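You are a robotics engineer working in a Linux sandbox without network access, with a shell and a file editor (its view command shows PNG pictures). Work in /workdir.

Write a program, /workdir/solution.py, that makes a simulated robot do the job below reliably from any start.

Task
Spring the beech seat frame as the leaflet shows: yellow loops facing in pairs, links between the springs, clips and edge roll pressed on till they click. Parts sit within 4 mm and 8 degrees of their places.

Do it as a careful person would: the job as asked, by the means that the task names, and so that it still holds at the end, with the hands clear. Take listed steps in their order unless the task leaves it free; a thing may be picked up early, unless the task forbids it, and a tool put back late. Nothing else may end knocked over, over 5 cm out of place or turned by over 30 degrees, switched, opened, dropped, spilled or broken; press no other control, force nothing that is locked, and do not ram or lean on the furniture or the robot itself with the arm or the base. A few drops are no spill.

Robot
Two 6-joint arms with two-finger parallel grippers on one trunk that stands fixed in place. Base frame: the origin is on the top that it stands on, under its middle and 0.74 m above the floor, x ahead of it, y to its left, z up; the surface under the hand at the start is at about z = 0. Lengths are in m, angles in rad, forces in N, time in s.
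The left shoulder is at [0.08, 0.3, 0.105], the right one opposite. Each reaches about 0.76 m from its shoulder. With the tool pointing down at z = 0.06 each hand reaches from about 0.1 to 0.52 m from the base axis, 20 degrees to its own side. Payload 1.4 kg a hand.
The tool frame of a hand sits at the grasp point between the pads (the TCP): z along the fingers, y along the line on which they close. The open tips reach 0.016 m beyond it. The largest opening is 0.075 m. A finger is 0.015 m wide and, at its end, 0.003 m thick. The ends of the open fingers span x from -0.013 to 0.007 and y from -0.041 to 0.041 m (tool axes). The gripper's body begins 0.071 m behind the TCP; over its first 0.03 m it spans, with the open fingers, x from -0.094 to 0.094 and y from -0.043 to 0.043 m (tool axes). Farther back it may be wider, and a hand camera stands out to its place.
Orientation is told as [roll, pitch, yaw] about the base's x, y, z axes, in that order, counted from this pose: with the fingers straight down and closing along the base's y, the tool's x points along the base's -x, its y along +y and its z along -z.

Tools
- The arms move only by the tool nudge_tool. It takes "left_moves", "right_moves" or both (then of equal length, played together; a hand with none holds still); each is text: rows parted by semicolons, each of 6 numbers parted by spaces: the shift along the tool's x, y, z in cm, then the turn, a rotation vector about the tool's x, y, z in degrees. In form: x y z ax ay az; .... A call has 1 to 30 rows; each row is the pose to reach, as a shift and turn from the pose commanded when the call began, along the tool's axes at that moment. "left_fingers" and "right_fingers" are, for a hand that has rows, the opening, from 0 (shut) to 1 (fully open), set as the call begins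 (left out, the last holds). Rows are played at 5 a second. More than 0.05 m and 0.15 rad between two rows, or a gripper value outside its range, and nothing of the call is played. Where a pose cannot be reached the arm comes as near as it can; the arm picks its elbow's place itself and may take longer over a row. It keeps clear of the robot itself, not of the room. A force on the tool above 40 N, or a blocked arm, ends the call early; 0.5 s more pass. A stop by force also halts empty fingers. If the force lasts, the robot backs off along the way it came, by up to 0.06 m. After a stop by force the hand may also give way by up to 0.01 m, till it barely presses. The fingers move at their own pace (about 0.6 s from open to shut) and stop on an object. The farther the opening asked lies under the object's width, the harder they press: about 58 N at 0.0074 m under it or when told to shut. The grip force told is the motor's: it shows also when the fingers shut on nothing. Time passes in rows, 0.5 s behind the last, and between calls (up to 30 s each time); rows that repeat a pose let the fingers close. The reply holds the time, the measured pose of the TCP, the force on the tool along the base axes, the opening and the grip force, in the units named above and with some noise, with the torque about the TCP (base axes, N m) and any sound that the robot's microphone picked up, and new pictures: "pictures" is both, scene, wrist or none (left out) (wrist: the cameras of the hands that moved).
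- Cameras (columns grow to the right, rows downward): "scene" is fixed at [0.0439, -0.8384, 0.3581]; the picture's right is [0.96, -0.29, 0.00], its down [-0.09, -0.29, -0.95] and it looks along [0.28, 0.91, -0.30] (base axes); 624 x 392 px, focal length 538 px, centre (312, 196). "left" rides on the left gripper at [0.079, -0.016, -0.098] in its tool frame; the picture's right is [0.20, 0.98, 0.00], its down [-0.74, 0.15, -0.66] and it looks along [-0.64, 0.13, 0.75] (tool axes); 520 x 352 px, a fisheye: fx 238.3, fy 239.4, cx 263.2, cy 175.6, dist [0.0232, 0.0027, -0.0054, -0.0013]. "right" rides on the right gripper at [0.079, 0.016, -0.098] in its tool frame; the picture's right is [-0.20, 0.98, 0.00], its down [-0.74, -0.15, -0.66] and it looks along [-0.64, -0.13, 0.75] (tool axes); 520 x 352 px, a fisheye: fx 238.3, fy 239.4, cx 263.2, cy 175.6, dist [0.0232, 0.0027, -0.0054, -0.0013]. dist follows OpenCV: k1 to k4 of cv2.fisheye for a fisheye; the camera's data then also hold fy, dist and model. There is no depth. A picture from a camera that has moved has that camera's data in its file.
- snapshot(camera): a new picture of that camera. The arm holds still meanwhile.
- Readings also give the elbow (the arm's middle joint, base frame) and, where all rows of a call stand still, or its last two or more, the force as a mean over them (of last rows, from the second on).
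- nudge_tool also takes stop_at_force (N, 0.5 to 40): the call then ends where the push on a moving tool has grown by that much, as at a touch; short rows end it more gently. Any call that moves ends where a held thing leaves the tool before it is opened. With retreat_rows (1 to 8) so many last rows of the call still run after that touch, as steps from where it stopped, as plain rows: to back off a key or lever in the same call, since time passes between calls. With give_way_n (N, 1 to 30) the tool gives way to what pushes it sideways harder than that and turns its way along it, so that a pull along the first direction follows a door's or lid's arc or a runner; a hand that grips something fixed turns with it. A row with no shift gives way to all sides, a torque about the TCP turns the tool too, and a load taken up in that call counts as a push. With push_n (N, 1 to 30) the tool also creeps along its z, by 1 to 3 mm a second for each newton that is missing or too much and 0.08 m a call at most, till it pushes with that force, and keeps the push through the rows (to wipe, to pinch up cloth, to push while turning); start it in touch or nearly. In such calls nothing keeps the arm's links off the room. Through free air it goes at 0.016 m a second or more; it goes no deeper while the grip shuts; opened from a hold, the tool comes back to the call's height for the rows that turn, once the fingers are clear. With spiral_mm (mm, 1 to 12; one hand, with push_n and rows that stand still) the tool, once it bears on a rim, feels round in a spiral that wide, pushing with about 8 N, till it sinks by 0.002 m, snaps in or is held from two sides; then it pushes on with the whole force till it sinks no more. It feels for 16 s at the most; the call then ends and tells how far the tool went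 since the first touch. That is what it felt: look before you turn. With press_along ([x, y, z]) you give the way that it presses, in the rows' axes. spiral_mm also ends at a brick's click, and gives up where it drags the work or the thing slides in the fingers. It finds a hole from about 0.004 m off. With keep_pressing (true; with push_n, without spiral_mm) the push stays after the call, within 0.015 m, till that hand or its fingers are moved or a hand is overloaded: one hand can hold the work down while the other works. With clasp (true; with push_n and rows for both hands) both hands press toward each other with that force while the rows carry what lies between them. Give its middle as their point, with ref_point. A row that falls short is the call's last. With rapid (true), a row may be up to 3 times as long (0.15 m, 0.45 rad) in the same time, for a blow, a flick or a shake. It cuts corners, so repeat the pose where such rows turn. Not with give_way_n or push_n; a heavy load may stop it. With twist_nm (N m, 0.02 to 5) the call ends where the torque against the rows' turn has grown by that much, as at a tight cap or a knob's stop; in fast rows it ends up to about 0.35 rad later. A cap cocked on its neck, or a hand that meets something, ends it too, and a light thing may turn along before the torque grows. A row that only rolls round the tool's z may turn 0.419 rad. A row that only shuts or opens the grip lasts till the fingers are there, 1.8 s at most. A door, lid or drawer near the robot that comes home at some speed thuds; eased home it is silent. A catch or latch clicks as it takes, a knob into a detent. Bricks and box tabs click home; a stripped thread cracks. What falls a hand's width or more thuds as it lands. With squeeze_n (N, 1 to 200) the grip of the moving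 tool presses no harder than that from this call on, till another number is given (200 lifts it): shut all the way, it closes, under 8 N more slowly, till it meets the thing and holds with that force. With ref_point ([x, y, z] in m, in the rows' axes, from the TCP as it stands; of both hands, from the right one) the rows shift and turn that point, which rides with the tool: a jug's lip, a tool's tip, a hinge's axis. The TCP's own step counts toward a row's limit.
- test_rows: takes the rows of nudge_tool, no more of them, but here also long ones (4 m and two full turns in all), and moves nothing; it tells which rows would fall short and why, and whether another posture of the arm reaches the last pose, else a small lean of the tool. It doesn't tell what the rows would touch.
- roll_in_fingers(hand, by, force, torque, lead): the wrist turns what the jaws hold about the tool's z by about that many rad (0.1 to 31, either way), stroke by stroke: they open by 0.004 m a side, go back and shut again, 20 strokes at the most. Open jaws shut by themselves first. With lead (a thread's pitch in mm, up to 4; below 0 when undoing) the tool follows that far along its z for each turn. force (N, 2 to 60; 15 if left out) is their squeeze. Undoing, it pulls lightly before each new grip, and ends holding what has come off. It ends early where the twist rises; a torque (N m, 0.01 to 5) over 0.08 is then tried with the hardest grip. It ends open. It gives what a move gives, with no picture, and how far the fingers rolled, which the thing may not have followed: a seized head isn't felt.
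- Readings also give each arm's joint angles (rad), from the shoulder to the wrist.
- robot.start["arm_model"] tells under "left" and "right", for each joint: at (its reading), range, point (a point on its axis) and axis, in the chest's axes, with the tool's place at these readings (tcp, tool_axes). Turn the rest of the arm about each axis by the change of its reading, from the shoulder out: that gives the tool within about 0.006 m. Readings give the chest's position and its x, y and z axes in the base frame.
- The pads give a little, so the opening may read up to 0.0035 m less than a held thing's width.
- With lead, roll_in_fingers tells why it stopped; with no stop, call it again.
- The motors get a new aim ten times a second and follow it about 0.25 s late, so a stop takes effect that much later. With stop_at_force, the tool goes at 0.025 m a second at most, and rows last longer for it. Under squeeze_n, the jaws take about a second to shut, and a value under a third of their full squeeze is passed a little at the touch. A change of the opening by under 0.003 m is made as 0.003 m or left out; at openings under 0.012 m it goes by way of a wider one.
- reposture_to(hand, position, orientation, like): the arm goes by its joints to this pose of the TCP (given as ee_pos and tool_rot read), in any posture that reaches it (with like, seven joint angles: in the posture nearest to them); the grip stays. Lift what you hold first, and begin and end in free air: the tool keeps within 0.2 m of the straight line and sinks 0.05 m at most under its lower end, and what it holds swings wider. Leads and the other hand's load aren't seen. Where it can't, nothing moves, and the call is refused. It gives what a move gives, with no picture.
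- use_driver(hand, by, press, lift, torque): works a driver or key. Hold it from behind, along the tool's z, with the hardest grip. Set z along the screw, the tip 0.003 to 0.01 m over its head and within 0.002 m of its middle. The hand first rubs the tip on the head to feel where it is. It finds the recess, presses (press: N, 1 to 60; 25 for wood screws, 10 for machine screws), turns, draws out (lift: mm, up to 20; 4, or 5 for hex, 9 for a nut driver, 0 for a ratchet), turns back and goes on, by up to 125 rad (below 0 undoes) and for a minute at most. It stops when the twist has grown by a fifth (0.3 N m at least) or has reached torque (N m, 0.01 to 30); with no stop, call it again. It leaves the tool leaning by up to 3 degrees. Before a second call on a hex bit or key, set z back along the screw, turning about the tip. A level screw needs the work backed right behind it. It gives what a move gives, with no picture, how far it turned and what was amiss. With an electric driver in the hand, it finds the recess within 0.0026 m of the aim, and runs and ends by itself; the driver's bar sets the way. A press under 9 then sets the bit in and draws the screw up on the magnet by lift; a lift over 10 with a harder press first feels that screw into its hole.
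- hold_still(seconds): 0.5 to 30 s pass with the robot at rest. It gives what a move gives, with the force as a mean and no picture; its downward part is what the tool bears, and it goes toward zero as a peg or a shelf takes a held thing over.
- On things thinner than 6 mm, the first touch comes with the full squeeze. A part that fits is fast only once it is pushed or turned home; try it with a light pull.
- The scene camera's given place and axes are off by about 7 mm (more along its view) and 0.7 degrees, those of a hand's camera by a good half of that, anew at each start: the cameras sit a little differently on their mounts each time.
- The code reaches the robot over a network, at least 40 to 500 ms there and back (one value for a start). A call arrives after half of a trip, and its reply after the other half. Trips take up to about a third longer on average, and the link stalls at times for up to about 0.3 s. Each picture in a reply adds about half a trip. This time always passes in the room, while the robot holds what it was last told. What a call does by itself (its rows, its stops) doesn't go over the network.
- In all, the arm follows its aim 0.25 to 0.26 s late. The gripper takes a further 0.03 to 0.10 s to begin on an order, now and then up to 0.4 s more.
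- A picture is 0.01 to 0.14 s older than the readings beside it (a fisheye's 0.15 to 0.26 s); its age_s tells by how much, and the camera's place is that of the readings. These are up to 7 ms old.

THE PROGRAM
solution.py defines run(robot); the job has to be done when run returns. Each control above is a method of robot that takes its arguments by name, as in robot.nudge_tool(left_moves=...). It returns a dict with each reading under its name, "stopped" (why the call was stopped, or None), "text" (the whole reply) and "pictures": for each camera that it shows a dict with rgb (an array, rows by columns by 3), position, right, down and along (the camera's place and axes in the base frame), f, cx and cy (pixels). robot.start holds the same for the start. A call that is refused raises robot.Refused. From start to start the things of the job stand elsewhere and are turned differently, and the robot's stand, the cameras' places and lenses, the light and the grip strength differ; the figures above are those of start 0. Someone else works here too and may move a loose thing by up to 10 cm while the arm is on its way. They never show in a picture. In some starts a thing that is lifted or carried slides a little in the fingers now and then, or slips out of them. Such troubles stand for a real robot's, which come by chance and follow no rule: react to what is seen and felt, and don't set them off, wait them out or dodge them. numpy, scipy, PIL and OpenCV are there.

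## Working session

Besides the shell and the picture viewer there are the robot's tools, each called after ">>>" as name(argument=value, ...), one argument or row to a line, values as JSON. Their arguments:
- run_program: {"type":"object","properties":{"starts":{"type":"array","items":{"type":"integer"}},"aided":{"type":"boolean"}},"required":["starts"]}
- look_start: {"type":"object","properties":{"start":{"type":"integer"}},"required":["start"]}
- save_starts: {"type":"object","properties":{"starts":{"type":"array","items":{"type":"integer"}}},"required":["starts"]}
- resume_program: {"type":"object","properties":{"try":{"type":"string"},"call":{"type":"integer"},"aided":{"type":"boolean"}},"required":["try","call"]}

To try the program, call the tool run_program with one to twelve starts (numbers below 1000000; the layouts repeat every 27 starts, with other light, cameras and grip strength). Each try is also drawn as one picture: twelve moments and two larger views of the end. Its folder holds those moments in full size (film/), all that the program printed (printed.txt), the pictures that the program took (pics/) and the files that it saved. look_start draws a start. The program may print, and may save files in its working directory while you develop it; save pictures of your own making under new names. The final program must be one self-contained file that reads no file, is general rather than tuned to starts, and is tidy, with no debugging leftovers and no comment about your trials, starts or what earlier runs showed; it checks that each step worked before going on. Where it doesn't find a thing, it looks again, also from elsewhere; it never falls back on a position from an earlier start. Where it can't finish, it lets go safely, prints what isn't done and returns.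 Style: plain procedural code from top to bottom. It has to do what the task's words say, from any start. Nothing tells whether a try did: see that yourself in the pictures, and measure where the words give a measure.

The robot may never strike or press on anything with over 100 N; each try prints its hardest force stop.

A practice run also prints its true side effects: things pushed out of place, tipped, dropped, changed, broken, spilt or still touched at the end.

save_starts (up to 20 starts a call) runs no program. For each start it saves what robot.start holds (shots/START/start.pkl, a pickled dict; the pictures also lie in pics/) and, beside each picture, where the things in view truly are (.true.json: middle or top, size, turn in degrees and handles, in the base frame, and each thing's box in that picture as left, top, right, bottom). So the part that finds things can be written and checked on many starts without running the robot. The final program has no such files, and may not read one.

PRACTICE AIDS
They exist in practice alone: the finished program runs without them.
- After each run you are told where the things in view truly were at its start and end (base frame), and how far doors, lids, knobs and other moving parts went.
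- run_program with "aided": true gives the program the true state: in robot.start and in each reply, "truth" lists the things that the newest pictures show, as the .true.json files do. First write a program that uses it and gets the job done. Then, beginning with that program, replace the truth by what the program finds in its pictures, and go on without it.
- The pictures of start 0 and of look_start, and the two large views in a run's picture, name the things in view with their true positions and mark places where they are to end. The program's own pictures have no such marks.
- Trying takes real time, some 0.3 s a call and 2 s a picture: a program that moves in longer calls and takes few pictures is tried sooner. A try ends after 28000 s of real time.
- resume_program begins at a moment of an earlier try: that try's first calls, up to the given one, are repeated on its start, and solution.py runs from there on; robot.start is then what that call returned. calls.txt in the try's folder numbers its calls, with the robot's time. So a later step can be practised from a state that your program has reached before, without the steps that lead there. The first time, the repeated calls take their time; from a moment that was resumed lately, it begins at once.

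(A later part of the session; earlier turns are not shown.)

```bash
cd /workdir && cat src/c_sight.py src/d_calib.py
```

```text
# ---------------------------------------------------------------- pictures

def ramp(value, low, high):
    return np.clip((value - low) / (high - low), 0, 1)


def colour_classes(rgb):
    """How much each pixel is of each material, judged against the green of the table."""
    logs = np.log(cv2.GaussianBlur(rgb, (0, 0), 0.7) + 4)
    hue = np.dstack([logs[..., 0] - logs[..., 1], logs[..., 2] - logs[..., 1], logs[..., 1]])
    green = np.array([-0.19, -0.17, 4.7])
    for spread in (0.13, 0.08, 0.06):
        alike = (length(hue[..., :2] - green[:2]) < spread) & (hue[..., 2] > 3.6)
        if alike.sum() > 500:
            green = np.median(hue[alike], axis=0)
    red, blue, light = np.moveaxis(hue - green, -1, 0).astype(np.float32)
    lit = ramp(light, -1.5, -1.1)
    warm = ramp(red - blue, 0.15, 0.4)
    table = ramp(np.hypot(red, blue), 0.2, 0.08) * lit
    lemon = -blue - 1.2 * red
    yellow = ramp(lemon, -0.2, 0.0) * ramp(red, 0.05, 0.2) * ramp(light + 2.5 * np.maximum(lemon, 0), -0.3, 0.0)
    scarlet = ramp(red + 0.5 * blue, 0.45, 0.75)
    sky = ramp(blue - red, 0.03, 0.18) * ramp(blue, 0.08, 0.2) * lit
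    steel = cv2.GaussianBlur(np.where(yellow > 0.5, 0.3, np.maximum(blue, -0.2) - 0.16 * light), (0, 0), 0.8)
    streak = cv2.morphologyEx(steel, cv2.MORPH_TOPHAT, cv2.getStructuringElement(cv2.MORPH_ELLIPSE, (15, 15)))
    return dict(table=table, yellow=yellow, red=scarlet, blue=sky, dark=ramp(light, -0.05, -0.5),
                wood=warm * (1 - scarlet) * (1 - yellow) * lit,
                white=(1 - warm) * (1 - table) * (1 - sky) * ramp(light, -0.6, -0.2),
                wire=ramp(streak, 0.02, 0.08) * ramp(light - 2 * yellow, 0.3, 0), streak=cv2.GaussianBlur(streak, (0, 0), 1),
                hole=ramp(light, 0.2, -0.5))


def camera_pose(picture):
    pose = shift(*picture['position'])
    u, _, vt = np.linalg.svd(np.array([picture['right'], picture['down'], picture['along']]).T)
    pose[:3, :3] = u @ vt
    return pose


def make_view(picture, camera):
    rgb = picture['rgb'].astype(np.float32)
    return dict(camera=camera, rgb=rgb, colours=colour_classes(rgb), dist=np.array(picture['dist']),
                focal=np.array([picture['f'], picture['fy']]), centre=np.array([picture['cx'], picture['cy']]))


def project(view, points):
    local = (points - view['camera'][:3, 3]) @ view['camera'][:3, :3]
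    radius = np.maximum(np.hypot(local[..., 0], local[..., 1]), 1e-9)
    angle = np.arctan2(radius, local[..., 2])
    square = np.minimum(angle, 1.25) ** 2
    bent = angle * (1 + square * np.polyval(view['dist'][::-1], square))
    return local[..., :2] * (bent / radius)[..., None] * view['focal'] + view['centre']


def sample(image, pixels):
    pixels = pixels.astype(np.float32)
    return cv2.remap(image, pixels[..., 0], pixels[..., 1], cv2.INTER_LINEAR)


# ---------------------------------------------------------------- outlines

def rim(view, corners, spacing=2.5):
    """Points along the silhouette of a convex piece, and their tangents."""
    rays = unit(corners - view['camera'][:3, 3])
    ahead = unit(rays.mean(0))
    across = unit(np.cross(view['camera'][:3, 1], ahead))
    plane = np.c_[rays @ across, rays @ np.cross(ahead, across)] / np.maximum(rays @ ahead, 0.01)[:, None]
    order = cv2.convexHull(plane.astype(np.float32), returnPoints=False)[:, 0]
    order = np.r_[order, order[0]]
    arc = np.r_[0, np.cumsum(length(np.diff(rays[order], axis=0)))]
    count = max(8, int(arc[-1] * view['focal'][0] / spacing))
    stops = (np.arange(count) + 0.5) * arc[-1] / count
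    leg = np.searchsorted(arc, stops) - 1
    tangents = corners[order[leg + 1]] - corners[order[leg]]
    share = (stops - arc[leg]) / (arc[leg + 1] - arc[leg])
    return corners[order[leg]] + tangents * share[:, None], unit(tangents)


def paint(mask, view, shape, pose):
    """Mark the pixels that a shape covers."""
    for corners in shape.get('pieces', ()):
        loop = project(view, rim(view, apply(pose, corners), 2.0)[0])
        cv2.fillPoly(mask, [np.round(loop * 16).astype(np.int32)], 1, shift=4)
    if 'line' in shape:
        line = apply(pose, shape['line'])
        thick = int(2 * WIRE * view['focal'][0] / length(line - view['camera'][:3, 3]).min() + 1)
        cv2.polylines(mask, [np.round(project(view, line) * 16).astype(np.int32)], False, 1, min(thick, 30), shift=4)
    return mask


def blank(view):
    return np.zeros(view['rgb'].shape[:2], np.uint8)


def blind_spot(view, tool, width):
    """Pixels outside the lens's circle or taken up by the hand."""
    rows, columns = np.indices(view['rgb'].shape[:2])
    mask = (np.hypot(columns - view['centre'][0], rows - view['centre'][1]) > 1.07 * view['focal'][0]).astype(np.uint8)
    return paint(paint(mask, view, GRIPPER_BODY, tool), view, finger_shape(width), tool)


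def clear_pixels(view, covers=()):
    """Where neither the lens's rim, the hand, nor one of the given things is in the way."""
    mask = view['blind'].copy()
    for shape, pose in covers:
        paint(mask, view, shape, pose)
    return 1 - cv2.dilate(mask, np.ones((5, 5), np.uint8))


def edge_model(view, shape, pose, clear, with_details):
    """Visible edge points of a shape: place, pixel, outward normal and material."""
    groups = []
    if 'line' in shape:
        line = apply(pose, shape['line'])
        groups.append(((line, unit(np.gradient(line, axis=0))), 'streak'))
    groups += [(rim(view, apply(pose, corners)), shape['colour']) for corners in shape.get('pieces', ())]
    if with_details:
        groups += [(rim(view, apply(pose, corners), 1.8), colour) for corners, colour in shape.get('details', ())]
    points = np.concatenate([edge[0] for edge, _ in groups])
    tangents = np.concatenate([edge[1] for edge, _ in groups])
    colours = np.concatenate([[colour] * len(edge[0]) for edge, colour in groups])
    pixels = project(view, points)
    along = unit(project(view, points + 1e-5 * tangents) - pixels)
    normals = np.c_[along[:, 1], -along[:, 0]]
    keep = sample(clear.astype(np.float32), pixels[None])[0] > 0.9
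    if len(shape.get('pieces', ())) > 1:
        own = paint(blank(view), view, shape, pose).astype(np.float32)
        keep &= (sample(own, (pixels + 1.7 * normals)[None])[0] < 0.3) | (colours != shape['colour'])
    return points[keep], pixels[keep], normals[keep], colours[keep]


def find_edges(view, pixels, normals, colours, reach, clear):
    """Offset along each normal to where the material ends, or to the middle of a wire, and how plain that is."""
    steps = np.arange(-reach - 2, reach + 2.1, 0.5)
    probes = pixels[:, None] + normals[:, None] * steps[:, None]
    profile = sample(view['rgb'], probes)
    material = np.zeros(probes.shape[:2], np.float32)
    for colour in set(colours):
        material[colours == colour] = sample(view['colours'][colour], probes[colours == colour])
    slope = length(profile[:, 5:-3] - profile[:, 3:-5])
    drop = np.clip(material[:, :-8] - material[:, 8:], 0, 1)
    wire = colours == 'streak'
    slope[wire], drop[wire] = 200 * material[wire, 4:-4], ramp(material[wire, 4:-4], 0.03, 0.12)
    drop *= sample(clear.astype(np.float32), probes)[:, 4:-4]
    steps = steps[4:-4]
    peaks = (slope[:, 1:-1] >= slope[:, :-2]) & (slope[:, 1:-1] >= slope[:, 2:])
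    plain = (np.minimum(slope / 15, 1) * drop)[:, 1:-1] * peaks
    best = np.argmax(plain * np.sqrt(slope[:, 1:-1]) / (1 + (steps[1:-1] / reach) ** 2), axis=1)
    rows = np.arange(len(best))
    before, at, after = (slope[rows, best + k] for k in range(3))
    offset = steps[best + 1] + 0.25 * np.clip((after - before) / np.maximum(2 * at - before - after, 1e-3), -1, 1)
    return offset, ramp(plain[rows, best], 0.12, 0.4)


def fit(views, shape, guess, spread, covers=(), reaches=(9, 6, 4, 3, 2, 2), about=None):
    """Refine a pose on the shape's edges.

    spread holds the guess's uncertainty (three shifts, three turns) in the axes of the pose 'about'.
    Returns the pose, the share of the expected edges that were seen, their number, and the covariance in those axes.
    """
    about = guess if about is None else about
    local, spread = inv(about) @ guess, np.array(spread)
    clears = [clear_pixels(view, covers) for view in views]
    nudges = [from_vector(1e-5 * row) for row in np.eye(6)]
    change = np.zeros(6)
    for reach in reaches:
        base = about @ from_vector(change)
        slopes, offsets, weights = [], [], []
        for view, clear in zip(views, clears):
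            points, pixels, normals, colours = edge_model(view, shape, base @ local, clear, reach <= 4)
            if len(points) < 3:
                continue
            offset, weight = find_edges(view, pixels, normals, colours, reach, clear)
            moved = np.array([project(view, apply(base @ nudge @ inv(base), points)) for nudge in nudges])
            slopes.append(np.einsum('knd,nd->nk', moved - pixels, normals) / 1e-5 * spread)
            offsets.append(offset)
            weights.append(weight)
        if not slopes:
            return dict(pose=guess, share=0.0, seen=0, covariance=np.diag(spread ** 2))
        slopes, offsets, weights = (np.concatenate(x) for x in (slopes, offsets, weights))
        step = np.zeros(6)
        for scale in np.geomspace(reach / 1.5, reach / 5, 4):
            weight = weights / (1 + ((offsets - slopes @ step) / scale) ** 2) / max(1.0, reach / 3) ** 2
            information = slopes.T * weight @ slopes + np.eye(6)
            step = np.linalg.solve(information, slopes.T * weight @ offsets - change / spread)
        change = to_vector(from_vector(change) @ from_vector(step * spread))
    seen = np.sum((np.abs(offsets - slopes @ step) < 1.0) & (weights > 0.3))
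    return dict(pose=about @ from_vector(change) @ local, share=seen / len(offsets), seen=seen,
                covariance=np.linalg.inv(information) * np.outer(spread, spread))


# ---------------------------------------------------------------- searching

CELL, MAP_CORNER = 0.003, np.array([-0.1, -0.81])
MAP_POINTS = MAP_CORNER + CELL * np.stack(np.meshgrid(np.arange(300), np.arange(540)), axis=-1)
RANDOM = np.random.default_rng(0)


def evidence(view, colour):
    """1 where a colour shows, -1 where another does, 0 where the picture tells nothing."""
    return (2 * view['colours'][colour] - 1) * (1 - view['blind']).astype(np.float32)


def overhead(view, colour, height):
    """The evidence for a colour on a level plane, as a map."""
    return sample(evidence(view, colour), project(view, np.dstack([MAP_POINTS, np.full(MAP_POINTS.shape[:2], height)])))


def spots(view, shape):
    """Middles of the patches that have a shape's key colour."""
    colour, key = shape['key']
    _, _, stats, middles = cv2.connectedComponentsWithStats((overhead(view, colour, key[2]) > 0).astype(np.uint8))
    return MAP_CORNER + CELL * middles[1:][stats[1:, cv2.CC_STAT_AREA] * CELL ** 2 > shape['area']]


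def best_match(view, shape, spot):
    """The level pose near a spot that agrees best with a shape's marks, and its score up to 1."""
    images = {colour: cv2.GaussianBlur(evidence(view, colour), (0, 0), 0.7) for colour in shape['marks']}
    key, scatter = np.array(shape['key'][1]) * (1, 1, 0), np.array([shape['scatter'], shape['scatter'], 0.2])
    tries = np.c_[spot + scatter[:2] * RANDOM.normal(size=(1500, 2)), RANDOM.uniform(-np.pi, np.pi, 1500)]
    for shrink in (0.5, 0.25, 0.12, 0.06, 0.03):
        heading, scores = np.exp(1j * tries[:, 2:]), 0
        for colour, marks in shape['marks'].items():
            places = (marks - key)[:, :2] @ (1, 1j) * heading + tries[:, :1] + 1j * tries[:, 1:2]
            points = np.dstack([places.real, places.imag, np.broadcast_to(marks[:, 2], places.shape)])
            scores = scores + sample(images[colour], project(view, points)).mean(1) / len(images)
        best = tries[np.argsort(-scores)[:25]]
        tries = np.r_[best, np.repeat(best, 20, axis=0) + shrink * scatter * RANDOM.normal(size=(500, 3))]
    return flat(*best[0]) @ shift(*-key), scores.max()


# ---------------------------------------------------------------- where the hands truly are

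# One Kalman filter holds, for each arm, six joint offsets and the errors of its base and its tool,
# and then the frame's x, y and yaw.
ARM_ERRORS = {'left': slice(0, 18), 'right': slice(18, 36)}
ARM_SPREAD = [0.04] * 6 + [0.012] * 3 + [0.02] * 3 + [0.001] * 3 + [0.005] * 3
BELIEF = dict(mean=np.zeros(39), covariance=np.diag(np.square(ARM_SPREAD * 2 + [1.0] * 3)))
ARMS = {side: dict(sag=np.zeros(6)) for side in SIDES}


def arm_errors(side, mean):
    errors = mean[ARM_ERRORS[side]]
    return errors[:6], shift(*BASE[side]) @ from_vector(errors[6:12]) @ shift(*-BASE[side]), from_vector(errors[12:])


def true_tool(side, q, mean=None):
    """Pose of the TCP at these joint readings."""
    offsets, base, tool = arm_errors(side, BELIEF['mean'] if mean is None else mean)
    return base @ forward(side, q + offsets) @ tool


def joints_for(side, tools):
    """Joint readings at which the TCP truly has these poses."""
    offsets, base, tool = arm_errors(side, BELIEF['mean'])
    return inverse(side, inv(base) @ tools @ inv(tool)) - offsets


def frame_pose():
    return flat(*BELIEF['mean'][-3:])


def doubt_frame(metres, radians):
    BELIEF['covariance'][-3:, -3:] += np.diag(np.square([metres, metres, radians]))


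def doubt_arm(side):
    BELIEF['covariance'][ARM_ERRORS[side], ARM_ERRORS[side]] += np.diag(np.square(ARM_SPREAD)) * 0.01


def aim(view):
    """Give a view its camera's pose by the present belief."""
    view['tool'] = true_tool(view['side'], view['q'])
    view['camera'] = view['tool'] @ ARMS[view['side']]['mount']
    return view


def learn(view, found):
    """Update the belief from a fit of the frame about the camera; False where it doesn't agree."""
    side, seen = view['side'], inv(view['camera']) @ found['pose']
    noise = found['covariance'] + np.diag(np.square([0.0005] * 3 + [0.002] * 3))
    prior, covariance = BELIEF['mean'], BELIEF['covariance']
    mean = prior
    for _ in range(3):
        misses = np.array([to_vector(seen @ inv(flat(*m[-3:])) @ true_tool(side, view['q'], m) @ ARMS[side]['mount'])
                           for m in np.r_[[mean], mean + 1e-5 * np.eye(39)]])
        slopes = (misses[1:] - misses[0]).T / 1e-5
        surprise, weights = slopes @ (mean - prior) - misses[0], np.linalg.inv(slopes @ covariance @ slopes.T + noise)
        gain = covariance @ slopes.T @ weights
        mean = prior + gain @ surprise
    log('learn', side, 'chi %.1f' % (surprise @ weights @ surprise), 'share %.2f' % found['share'], found['seen'])  # dev
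    if surprise @ weights @ surprise > 45:
        return False
    BELIEF.update(mean=mean, covariance=covariance - gain @ slopes @ covariance)
    return True
```

```bash
cd /workdir && cat src/e_plan.py src/f_move.py
```

```text
# ---------------------------------------------------------------- choosing arm and grasp

HOVER, NEVER = 0.035, 100.0
HAND = np.r_[border(0.096, 0.045, -0.068), border(0.104, 0.045, -0.1), border(0.04, 0.077, -0.06) - (0.032, 0, 0)]


def opening_for(width):
    return min(width + 0.014, 0.075)


def finger_points(width):
    """Points on the outer edges of both fingers."""
    levels = np.array([0.0158, 0.012, 0.006, 0, -0.01, -0.025, -0.04])
    front, _, outer, back, heel = (np.interp(-levels, -FINGER[:, 0], column) for column in FINGER.T[1:])
    return np.concatenate([np.c_[x, side * (width / 2 + y), levels] for side in (-1, 1) for x, y in ((front, outer), (back, heel))])


def grasps_of(shape):
    """The ways to hold a part: the tool's pose on it, the width held, and a penalty."""
    grasps, own = [], relief([(shape, shift(0.4))])
    for place, width, penalty in shape['grips']:
        for half in (0, np.pi):
            for lean in np.radians(np.arange(-40, 46, 5)):
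                tool = place @ turn(2, half) @ turn(1, -lean) @ TOOL_DOWN @ shift(0.001, 0, -0.009)
                tool[2, 3] += shape['tips'] - apply(tool, finger_points(width))[:, 2].min()
                if clearance(own, shift(0.4) @ tool, HAND) > -0.005:
                    grasps.append(dict(tool=tool, width=width, penalty=penalty + (lean / 0.6) ** 2))
    return grasps


def to_cells(points):
    return (points[..., :2] - MAP_CORNER) / CELL


def solids(shape):
    return shape['pieces'] if 'pieces' in shape else [shape['line'][k:k + 5] + WIRE * UP for k in range(0, 196, 4)]


def footprint(shape, spare):
    """Points that cover the underside of a shape and a little more."""
    corners = np.concatenate(solids(shape))
    return np.concatenate([border(*(np.abs(corners[:, :2]).max(0) + spare) * scale, corners[:, 2].min(), 60) for scale in (1, 0.6, 0.2)])


def relief(things):
    """Height map of these things and of the robot's columns and mast."""
    heights = np.zeros(MAP_POINTS.shape[:2], np.float32)
    pieces = [apply(pose, corners) for shape, pose in things for corners in solids(shape)]
    pieces += [ring(*BASE[side][:2], *size) for side in SIDES for size in ((0.17, 0.062), (0.6, 0.045))] + [ring(0, 0, 0.6, 0.06)]
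    for corners in sorted(pieces, key=lambda corners: corners[:, 2].max()):
        cv2.fillConvexPoly(heights, cv2.convexHull(np.round(to_cells(corners)).astype(np.int32)), corners[:, 2].max())
    return cv2.dilate(heights, np.ones((3, 3), np.uint8))


def height_under(heights, points):
    cells = np.clip(np.round(to_cells(points)).astype(int), 0, np.array(heights.shape[::-1]) - 1)
    return heights[cells[..., 1], cells[..., 0]]


def clearance(heights, poses, points):
    """For each pose, the least height of its points over a map."""
    points = points @ poses[..., :3, :3].swapaxes(-1, -2) + poses[..., None, :3, 3]
    return (points[..., 2] - height_under(heights, points)).min(-1)


def effort(poses, grasps, heights):
    """How awkward each grasp is at each of a part's poses, as an array by arm, pose and grasp."""
    costs = np.zeros((2, len(poses), len(grasps)))
    for k, grasp in enumerate(grasps):
        tools = np.array(poses) @ grasp['tool']
        hand = np.r_[HAND, finger_points(opening_for(grasp['width']))]
        room = clearance(heights, tools, hand)
        costs[:, :, k] = (grasp['penalty'] + NEVER * (room < 0.001) + ramp(clearance(heights, tools, HAND), 0.012, 0)
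                          + 3 * ramp(clearance(WORLD['unknown'], tools, hand), 0, -0.03))
        for arm, side in enumerate(SIDES):
            spare = np.minimum(margin(joints_for(side, tools)), margin(joints_for(side, shift(z=HOVER) @ tools)) + 0.03)
            costs[arm, :, k] += NEVER * (spare < 0.07) + ramp(spare, 0.3, 0.07)
    return costs


def alike(shape, pose):
    """The poses in which a part looks the same."""
    return [pose @ turn(2, yaw) for yaw in np.arange(0, 6, shape['period'])]


def free_places(shape, heights):
    """Poses on the bare table where a part could be set down."""
    poses = np.array([flat(*place) for place in RANDOM.uniform((0.1, -0.7, -np.pi), (0.55, 0.7, np.pi), (4000, 3))])
    return poses[clearance(np.maximum(heights, WORLD['unknown']), poses, footprint(shape, 0.02) * (1, 1, 0)) >= 0][:400]


# ---------------------------------------------------------------- moving

SESSION = {}
SHAKE = np.array([5, 13, -10, 8, 8, 7]) * 1e-3  # how far friction holds each joint behind its aim
FADE = (2, 1.7, 1.4, 1.2, 1, 0.8, 0.6, 0)
STIFFNESS = np.array([80, 80, 80, 10, 10, 10])
CARRY = 0.125


def read_pose(reply, side):
    pose = shift(*reply[side + '_ee_pos'])
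    pose[:3, :3] = Rotation.from_euler('xyz', reply[side + '_tool_rot']).as_matrix()
    return pose @ TOOL_DOWN


def note(reply):
    SESSION['reply'] = reply
    SESSION['heard'] += str(reply.get('heard', ''))
    for side, arm in ARMS.items():
        arm.update(q=inverse(side, read_pose(reply, side)), width=reply[side + '_grip_width'])
    return reply


def tool_now(side):
    return true_tool(side, ARMS[side]['q'])


def anchor(side):
    """Order the present posture outright, so that the arm's aim is known again."""
    pose = forward(side, ARMS[side]['q']) @ TOOL_DOWN
    try:
        reply = SESSION['robot'].reposture_to(hand=side, position=list(pose[:3, 3]), like=SESSION['reply'][side + '_joint angles'],
                                              orientation=list(Rotation.from_matrix(pose[:3, :3]).as_euler('xyz')))
    except SESSION['robot'].Refused:
        return
    ARMS[side].update(command=ARMS[side]['q'], adrift=False)
    note(reply)


def rows_needed(poses, step):
    steps = np.array([to_vector(inv(a) @ b) for a, b in zip(poses, poses[1:])])
    return max(1, int(np.ceil(len(steps) * max(length(steps[:, :3]).max(), length(steps[:, 3:]).max() / 3) / step)))


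def play(side, commands, opening=None, **options):
    """Send joint aims as rows; False where the robot cut the move short."""
    arm, rows = ARMS[side], []
    for before, after in zip([arm['command'], *commands], commands):
        count = rows_needed([forward(side, q) for q in np.linspace(before, after, 3)], 0.047)
        rows += list(np.linspace(before, after, count + 1)[1:])
    if opening is not None:
        options[side + '_fingers'] = opening / 0.075
    for part in np.array_split(rows, (len(rows) + 29) // 30):
        start = inv(forward(side, arm['command']))
        moves = [to_vector(start @ forward(side, q)) * np.repeat([100, 180 / np.pi], 3) for q in part]
        options[side + '_moves'] = '; '.join(' '.join(f'{number:.4f}' for number in move) for move in moves)
        try:
            reply = note(SESSION['robot'].nudge_tool(**options))
        except SESSION['robot'].Refused:
            return False
        arm['command'] = part[-1]
        if reply['stopped'] or 'out of reach' in reply['text']:
            arm.update(command=arm['q'], adrift=True)
            return False
    return True


def follow(side, path, shaken, fade=FADE, **options):
    """Run through postures. The aims of the last ones swing to and fro, and then ever less, which frees the joints of their friction."""
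    sizes = np.r_[np.zeros(len(path) - shaken), np.full(shaken, 2), fade]
    swings = np.outer(sizes * (-1.0) ** np.arange(len(sizes), 0, -1), SHAKE)
    aims = np.array([*path, *[path[-1]] * len(fade)]) - ARMS[side]['sag'] + swings
    return play(side, np.clip(aims, JOINT_LOW, JOINT_HIGH), **options)


def line(side, start, goal, step):
    """Postures along a straight line."""
    change, count = to_vector(inv(start) @ goal), rows_needed([start, goal], step)
    return list(joints_for(side, np.array([start @ from_vector(change * (k + 1) / count) for k in range(count)])))


def slide(side, *goals, step=0.004, **options):
    """Move the tool exactly along straight lines."""
    path = [q for start, goal in zip([tool_now(side), *goals], goals) for q in line(side, start, goal, step)]
    return follow(side, path, len(path), **options)


def lift(side, height=HOVER):
    return slide(side, shift(z=height) @ tool_now(side), step=0.007, fade=(0,))


def learn_sag(side, goal):
    """Take part of the miss at a pose in free air for the arm's sag."""
    ARMS[side]['sag'] = np.clip(ARMS[side]['sag'] + 0.35 * (ARMS[side]['q'] - joints_for(side, goal)), -0.008, 0.008)


def to_polar(side, pose):
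    """Heading, radius and height about the arm's base, then the tool's roll, pitch and yaw from that heading."""
    x, y = pose[:2, 3] - BASE[side][:2]
    roll, pitch, yaw = Rotation.from_matrix((pose @ TOOL_DOWN)[:3, :3]).as_euler('xyz')
    return np.array([np.arctan2(y, x), np.hypot(x, y), pose[2, 3], roll, pitch, wrap(yaw - np.arctan2(y, x))])


def from_polar(side, polar):
    heading, radius, height, roll, pitch, yaw = polar
    return flat(*BASE[side][:2], heading) @ flat(radius, 0, yaw, height) @ turn(1, pitch) @ turn(0, roll) @ TOOL_DOWN


def posture_near(side, polar):
    """Joint readings for a polar pose, drawn in where the arm is too short."""
    for less in np.arange(0, 0.3, 0.005):
        q = joints_for(side, from_polar(side, polar - less * np.eye(6)[1]))
        if q[2] > ELBOW_BEND + 0.22:
            break
    return np.clip(q, JOINT_LOW + 0.03, JOINT_HIGH - 0.03)


def swing(side, ends, height, radii):
    """Postures between two polar poses, leg by leg: rise, draw in, swing round, reach out and come down."""
    high = [np.r_[end[:2], max(end[2], height), end[3:]] for end in ends]
    drawn = [np.r_[end[0], np.clip(end[1], *radii), end[2:]] for end in high]
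    corners = [ends[0], high[0], *(drawn if length((ends[0] - ends[1])[[0, 5]]) > 0.15 else ()), high[1], ends[1]]
    legs = []
    for before, after in zip(corners, corners[1:]):
        count = rows_needed([from_polar(side, polar) for polar in np.linspace(before, after, 5)], 0.04 if legs else 0.025)
        legs.append([posture_near(side, polar) for polar in np.linspace(before, after, count + 1)[1:]])
    return legs


def clearest_swing(side, goal):
    """The plainest way to a pose on which the hand and its load keep clear of everything."""
    held = held_by(side)
    heights = np.maximum(heights_without(held), WORLD['unknown'])
    points = np.r_[HAND, finger_points(0.05), apply(held['pose'], footprint(held['shape'], 0.012)) if held else HAND]
    ends, ways = [to_polar(side, tool_now(side)), to_polar(side, goal)], []
    for height in (CARRY, CARRY + 0.06, CARRY + 0.13):
        for radii in ((0.22, 0.33), (0.4, 0.46), (0.18, 0.2)):
            legs = swing(side, ends, height, radii)
            room = clearance(heights, np.array([true_tool(side, q) for leg in legs[1:-1] for q in leg]), points)
            ways.append((np.sum(ramp(room, 0.025, -0.03) - 3 * np.minimum(room, 0)) + 0.2 * len(ways), legs))
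            if room.min() > 0.025:
                log('swing', len(ways)) if len(ways) > 1 else None  # dev
                return legs
    log('swing tight', np.round([way[0] for way in ways], 1))  # dev
    return min(ways, key=lambda way: way[0])[1]


def travel(side, goal, exact=False, **options):
    """Go to a pose over the top of everything; False where the robot cut the move short."""
    legs = clearest_swing(side, goal)
    if ARMS[side]['adrift']:
        if not follow(side, legs.pop(0), 0, (0,)):
            return False
        anchor(side)
    return follow(side, [q for leg in legs for q in leg], 0, FADE if exact else (0,), **options)


def set_fingers(side, opening):
    return play(side, [ARMS[side]['command']] * 5, opening)


def park(side):
    if to_polar(side, tool_now(side))[0] * MIRROR[side] > -0.8:
        travel(side, from_polar(side, (-MIRROR[side], 0.22, 0.16, 0, 0, 0)))


def take_turn(side):
    """Get the other arm out of this one's way."""
    park(SIDES[1 - SIDES.index(side)])


def pushing(side, q, point):
    """How far the joints' aims must lead for the hand to push down on a point with one newton."""
    wrench = np.r_[-UP, np.cross(point - true_tool(side, q)[:3, 3], -UP)]
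    return jacobian(side, q).T @ wrench / STIFFNESS


def look(side):
    picture, arm = SESSION['robot'].snapshot(camera=side)['pictures'][side], ARMS[side]
    arm['q'] = inverse(side, camera_pose(picture) @ inv(arm['nominal']))
    view = aim(dict(make_view(picture, None), side=side, q=arm['q']))
    view['blind'] = blind_spot(view, view['tool'], arm['width'])
    return view
```

```bash
cd /workdir && cat src/g_world.py
```

```text
# ---------------------------------------------------------------- finding things

# A part has a shape and a pose on what it rests on: the table, the board, the frame, or the 'left' or 'right' hand.
PARTS = []
WORLD = dict(board=None, unknown=np.zeros(MAP_POINTS.shape[:2]))
CLIP_BODY = dict(CLIP, pieces=CLIP['pieces'][:1])
WIDE, NARROW = (12, 9, 6, 4, 3, 2, 2), (5, 3, 2, 2)
LYING = (0.005, 0.005, 0.002, 0.006, 0.006, 0.06)


def base_pose(rest):
    return tool_now(rest) if rest in SIDES else frame_pose() if rest == 'frame' else WORLD['board'] if rest == 'board' else np.eye(4)


def where(part):
    return base_pose(part['rest']) @ part['pose']


def parts_of(shape):
    return [part for part in PARTS if part['shape'] is shape]


def loose(shape):
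    return [part for part in parts_of(shape) if part['rest'] == 'table']


def held_by(side):
    return next((part for part in PARTS if part['rest'] == side), None)


def forget(part):
    PARTS[:] = [other for other in PARTS if other is not part]


def things(but=None):
    """Shapes and poses of the parts."""
    return [(part['shape'], where(part)) for part in PARTS if part is not but]


def heights_without(part):
    fixtures = [(FRAME, frame_pose())] + [(BOARD, WORLD['board'])] * (WORLD['board'] is not None)
    return relief(fixtures + things(part))


def level(pose):
    return flat(*pose[:2, 3], yaw_of(pose))


def apart(a, b):
    return length(a[:2, 3] - b[:2, 3])


def find_mount(side, picture):
    """Where the camera sits on the hand, from the open fingers in its picture."""
    nominal = inv(read_pose(SESSION['reply'], side)) @ camera_pose(picture)
    view = make_view(picture, nominal)
    view['blind'] = blank(view)
    view['blind'][245:] = 1
    found = fit([view], finger_shape(ARMS[side]['width']), np.eye(4), [0.004] * 6, reaches=(16, *WIDE), about=nominal)
    log('mount', side, round(found['share'], 2), to_vector(found['pose']) * 1e3)  # dev
    ARMS[side].update(nominal=nominal, mount=inv(found['pose']) @ nominal)


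def fit_frame(view, guess, reaches=WIDE):
    return fit([view], FRAME, guess, [0.012] * 3 + [0.04] * 3, things(), reaches, about=view['camera'])


def worth(found):
    return found['seen'] * found['share'] ** 2


def hunt_frame(view):
    """Fits of the frame wherever this view shows something like it, either way round."""
    matches = [best_match(view, FRAME, spot) for spot in spots(view, FRAME)]
    return [fit_frame(view, pose @ flip) for pose, score in matches if score > 0.15 for flip in (np.eye(4), flat(0, -0.02, np.pi))]


def sight_frame(view):
    """The frame's pose as this view shows it, or None. The arm's errors are learnt from it as well."""
    found = max((fit_frame(aim(view), frame_pose(), reaches) for reaches in (NARROW, WIDE)), key=worth)
    if found['share'] < 0.8:
        others = [other for other in hunt_frame(view) if abs(wrap(yaw_of(other['pose']) - BELIEF['mean'][-1])) < 1.0]
        found = max([found] + others, key=worth)
    if found['share'] < 0.63 or found['seen'] < 40:
        log('no frame', round(found['share'], 2), found['seen'])  # dev
        return None
    if not learn(view, found):
        if found['seen'] < 120 or found['share'] < 0.7:
            return None
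        doubt_frame(0.05, 0.2)
        if not learn(view, found):
            doubt_arm(view['side'])
            if not learn(view, found):
                return None
    return fit([aim(view)], FRAME, frame_pose(), [0.0007] * 3 + [0.003] * 3, things(), NARROW, about=view['camera'])['pose']


def sightings(view, shape):
    """Fits of all things of a shape that lie on the table beside the frame in this view, the best first."""
    finds = []
    for spot in spots(view, shape):
        pose, score = best_match(view, shape, spot)
        if score > 0.45 and np.any(np.abs((inv(frame_pose()) @ pose)[:2, 3] + (0, 0.01)) > (0.16, 0.15)):
            found = fit([view], shape, pose, LYING, reaches=NARROW)
            finds += [dict(found, merit=score * found['share'], view=view)] * int(found['share'] > 0.55)
    finds.sort(key=lambda found: -found['merit'])
    return [found for k, found in enumerate(finds) if all(apart(found['pose'], better['pose']) > 0.022 for better in finds[:k])]


def nearest_alike(shape, pose, former):
    return min(alike(shape, pose), key=lambda pose: abs(yaw_of(inv(former) @ pose)))


def note_parts(views, shape):
    """Match the loose parts of a shape in these views with the known ones, or add them; True once all are known.

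    A part's place counts as sure once it has been seen from close by.
    """
    matched = []
    for found in sorted([found for view in views for found in sightings(view, shape)], key=lambda found: -found['merit']):
        pose, camera = level(found['pose']), found['view']['camera']
        near = [part for part in loose(shape) if apart(part['pose'], pose) < 0.045 and (id(part), id(camera)) not in matched]
        if not near and len(parts_of(shape)) < shape['count']:
            log('  found', shape['name'], to_vector(pose)[[0, 1, 5]].round(3), round(found['merit'], 2))  # dev
            near = [dict(shape=shape, pose=pose, rest='table', sure=False)]
            PARTS.extend(near)
        if near:
            part = min(near, key=lambda part: apart(part['pose'], pose))
            matched.append((id(part), id(camera)))
            if len(views) == 1 and apart(camera, pose) < 1.6 * camera[2, 3] and found['share'] > 0.7:
                log('  sure', shape['name'], to_vector(pose)[[0, 1, 5]].round(3), round(apart(pose, part['pose']) * 1e3), round(found['merit'], 2), round(found['share'], 2))  # dev
                part.update(pose=nearest_alike(shape, pose, part['pose']), sure=True)
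    return len(parts_of(shape)) == shape['count']


def place_board(views):
    """Note where these views show the board with the clips; False where they don't."""
    finds = [found for view in views for found in sightings(view, BOARD)]
    if finds:
        pose = level(max(finds, key=lambda found: found['merit'])['pose'])
        log('  found board', to_vector(pose)[[0, 1, 5]].round(3))  # dev
        if WORLD['board'] is None:
            PARTS.extend(dict(shape=CLIP, pose=slot, rest='board') for slot in SLOTS)
        WORLD['board'] = nearest_alike(BOARD, pose, pose if WORLD['board'] is None else WORLD['board'])
    return bool(finds)


def vantage(side, point, roll):
    """A tool pose from which the camera has a point well in view."""
    yaw = np.arctan2(*(point - BASE[side][:2])[::-1]) + roll
    polar = to_polar(side, flat(*point, yaw, CARRY) @ shift(-0.09) @ TOOL_DOWN)
    return from_polar(side, np.r_[polar[0], np.clip(polar[1], 0.2, 0.4), polar[2:5], np.clip(polar[5], -1.8, 1.8)])


def look_around(pose):
    """Views of a place from two sides, then of the rest of the table, nearest places first."""
    grid = [flat(x, y, 0) for x in (0.25, 0.5) for y in np.linspace(-0.6, 0.6, 7)]
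    for k, place in enumerate([pose, pose @ turn(2, np.pi / 2)] + sorted(grid, key=lambda place: apart(place, pose))):
        side = SIDES[int(place[1, 3] < 0)]
        heading = np.arctan2(*(place[:2, 3] - BASE[side][:2])[::-1])
        tool = vantage(side, place[:2, 3], wrap(yaw_of(place) + np.pi / 2 - heading, np.pi) if k < 2 else 0)
        if k == 0 or clearance(WORLD['unknown'], tool, np.r_[HAND, finger_points(0.075)]) > 0:
            take_turn(side)
            travel(side, tool, True, opening=None if held_by(side) else 0.075)
            yield look(side)


def search(shape, near):
    """Look for the frame, the board or missing parts until they are found; False where they aren't."""
    log('SEARCH', shape['name'], near[:2, 3])  # dev
    for view in look_around(near):
        if sight_frame(view) is not None if shape is FRAME else place_board([view]) if shape is BOARD else note_parts([view], shape):
            return True
    return False


def make_sure(shape):
    """Look from close by at those loose parts of a shape whose places aren't sure; one that isn't there is searched for."""
    for _ in range(2 * shape['count']):
        part = next((part for part in loose(shape) if not part['sure']), None)
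        if part is None:
            return
        note_parts([next(look_around(part['pose']))], shape)
        if not part['sure']:
            forget(part)
            search(shape, part['pose'])


def survey():
    """Views of the whole table from high up, taken by the two hands in turn."""
    tour = [(55, -90), (0, -90), (-45, -90), (-40, 0), (30, 0)]
    views = []
    for k in range(len(tour)):
        for side, first in zip(SIDES, (0, 2)):
            heading, roll = -MIRROR[side] * np.radians(tour[(first + k) % len(tour)])
            radius, height, lean = (0.25, 0.43, 0.38) if roll else (0.17, 0.37, 0)
            wrist = flat(*BASE[side][:2], heading) @ shift(radius, 0, height) @ turn(1, -0.38) @ turn(2, roll) @ turn(1, lean)
            travel(side, wrist @ TOOL_DOWN @ shift(*WRIST_TO_TCP), opening=0.075)
            views.append(look(side))
    return views


def calibrate(views):
    """Find the frame and learn both arms' errors from it; the views gain some close ones. False where there is no frame."""
    finds, more = [found for view in views for found in hunt_frame(view)], look_around(shift(0.35))
    while not any(found['share'] > 0.7 and found['seen'] > 150 for found in finds):
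        view = next(more, None)
        if view is None:
            return False
        views.append(view)
        finds = hunt_frame(view)
    pose = max(finds, key=worth)['pose']
    BELIEF['mean'][-3:] = *pose[:2, 3], yaw_of(pose)
    for view in views:
        sight_frame(view)
    for side in SIDES:
        take_turn(side)
        for roll in (-1.3, 0, 1.3):
            travel(side, vantage(side, frame_pose()[:2, 3], roll))
            views.append(look(side))
            sight_frame(views[-1])
    return True


def map_obstacles(views):
    """Take whatever the views show to be neither bare table nor a known thing for an obstacle, the higher the wider it is."""
    bare = np.max([overhead(view, 'table', 0) for view in views], axis=0) > 0
    known = cv2.dilate(heights_without(None), np.ones((15, 15), np.uint8)) > 0
    WORLD['unknown'] = np.clip(1.7 * CELL * (cv2.distanceTransform((~(bare | known)).astype(np.uint8), cv2.DIST_L2, 3) - 2), 0, 0.6)


def take_stock(views):
    """Note the parts that the views show, and what else rises from the table."""
    views = [aim(view) for view in views]
    for shape in (SPRING, LINK, ROLL):
        note_parts(views, shape)
    place_board(views)
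    map_obstacles(views)
```

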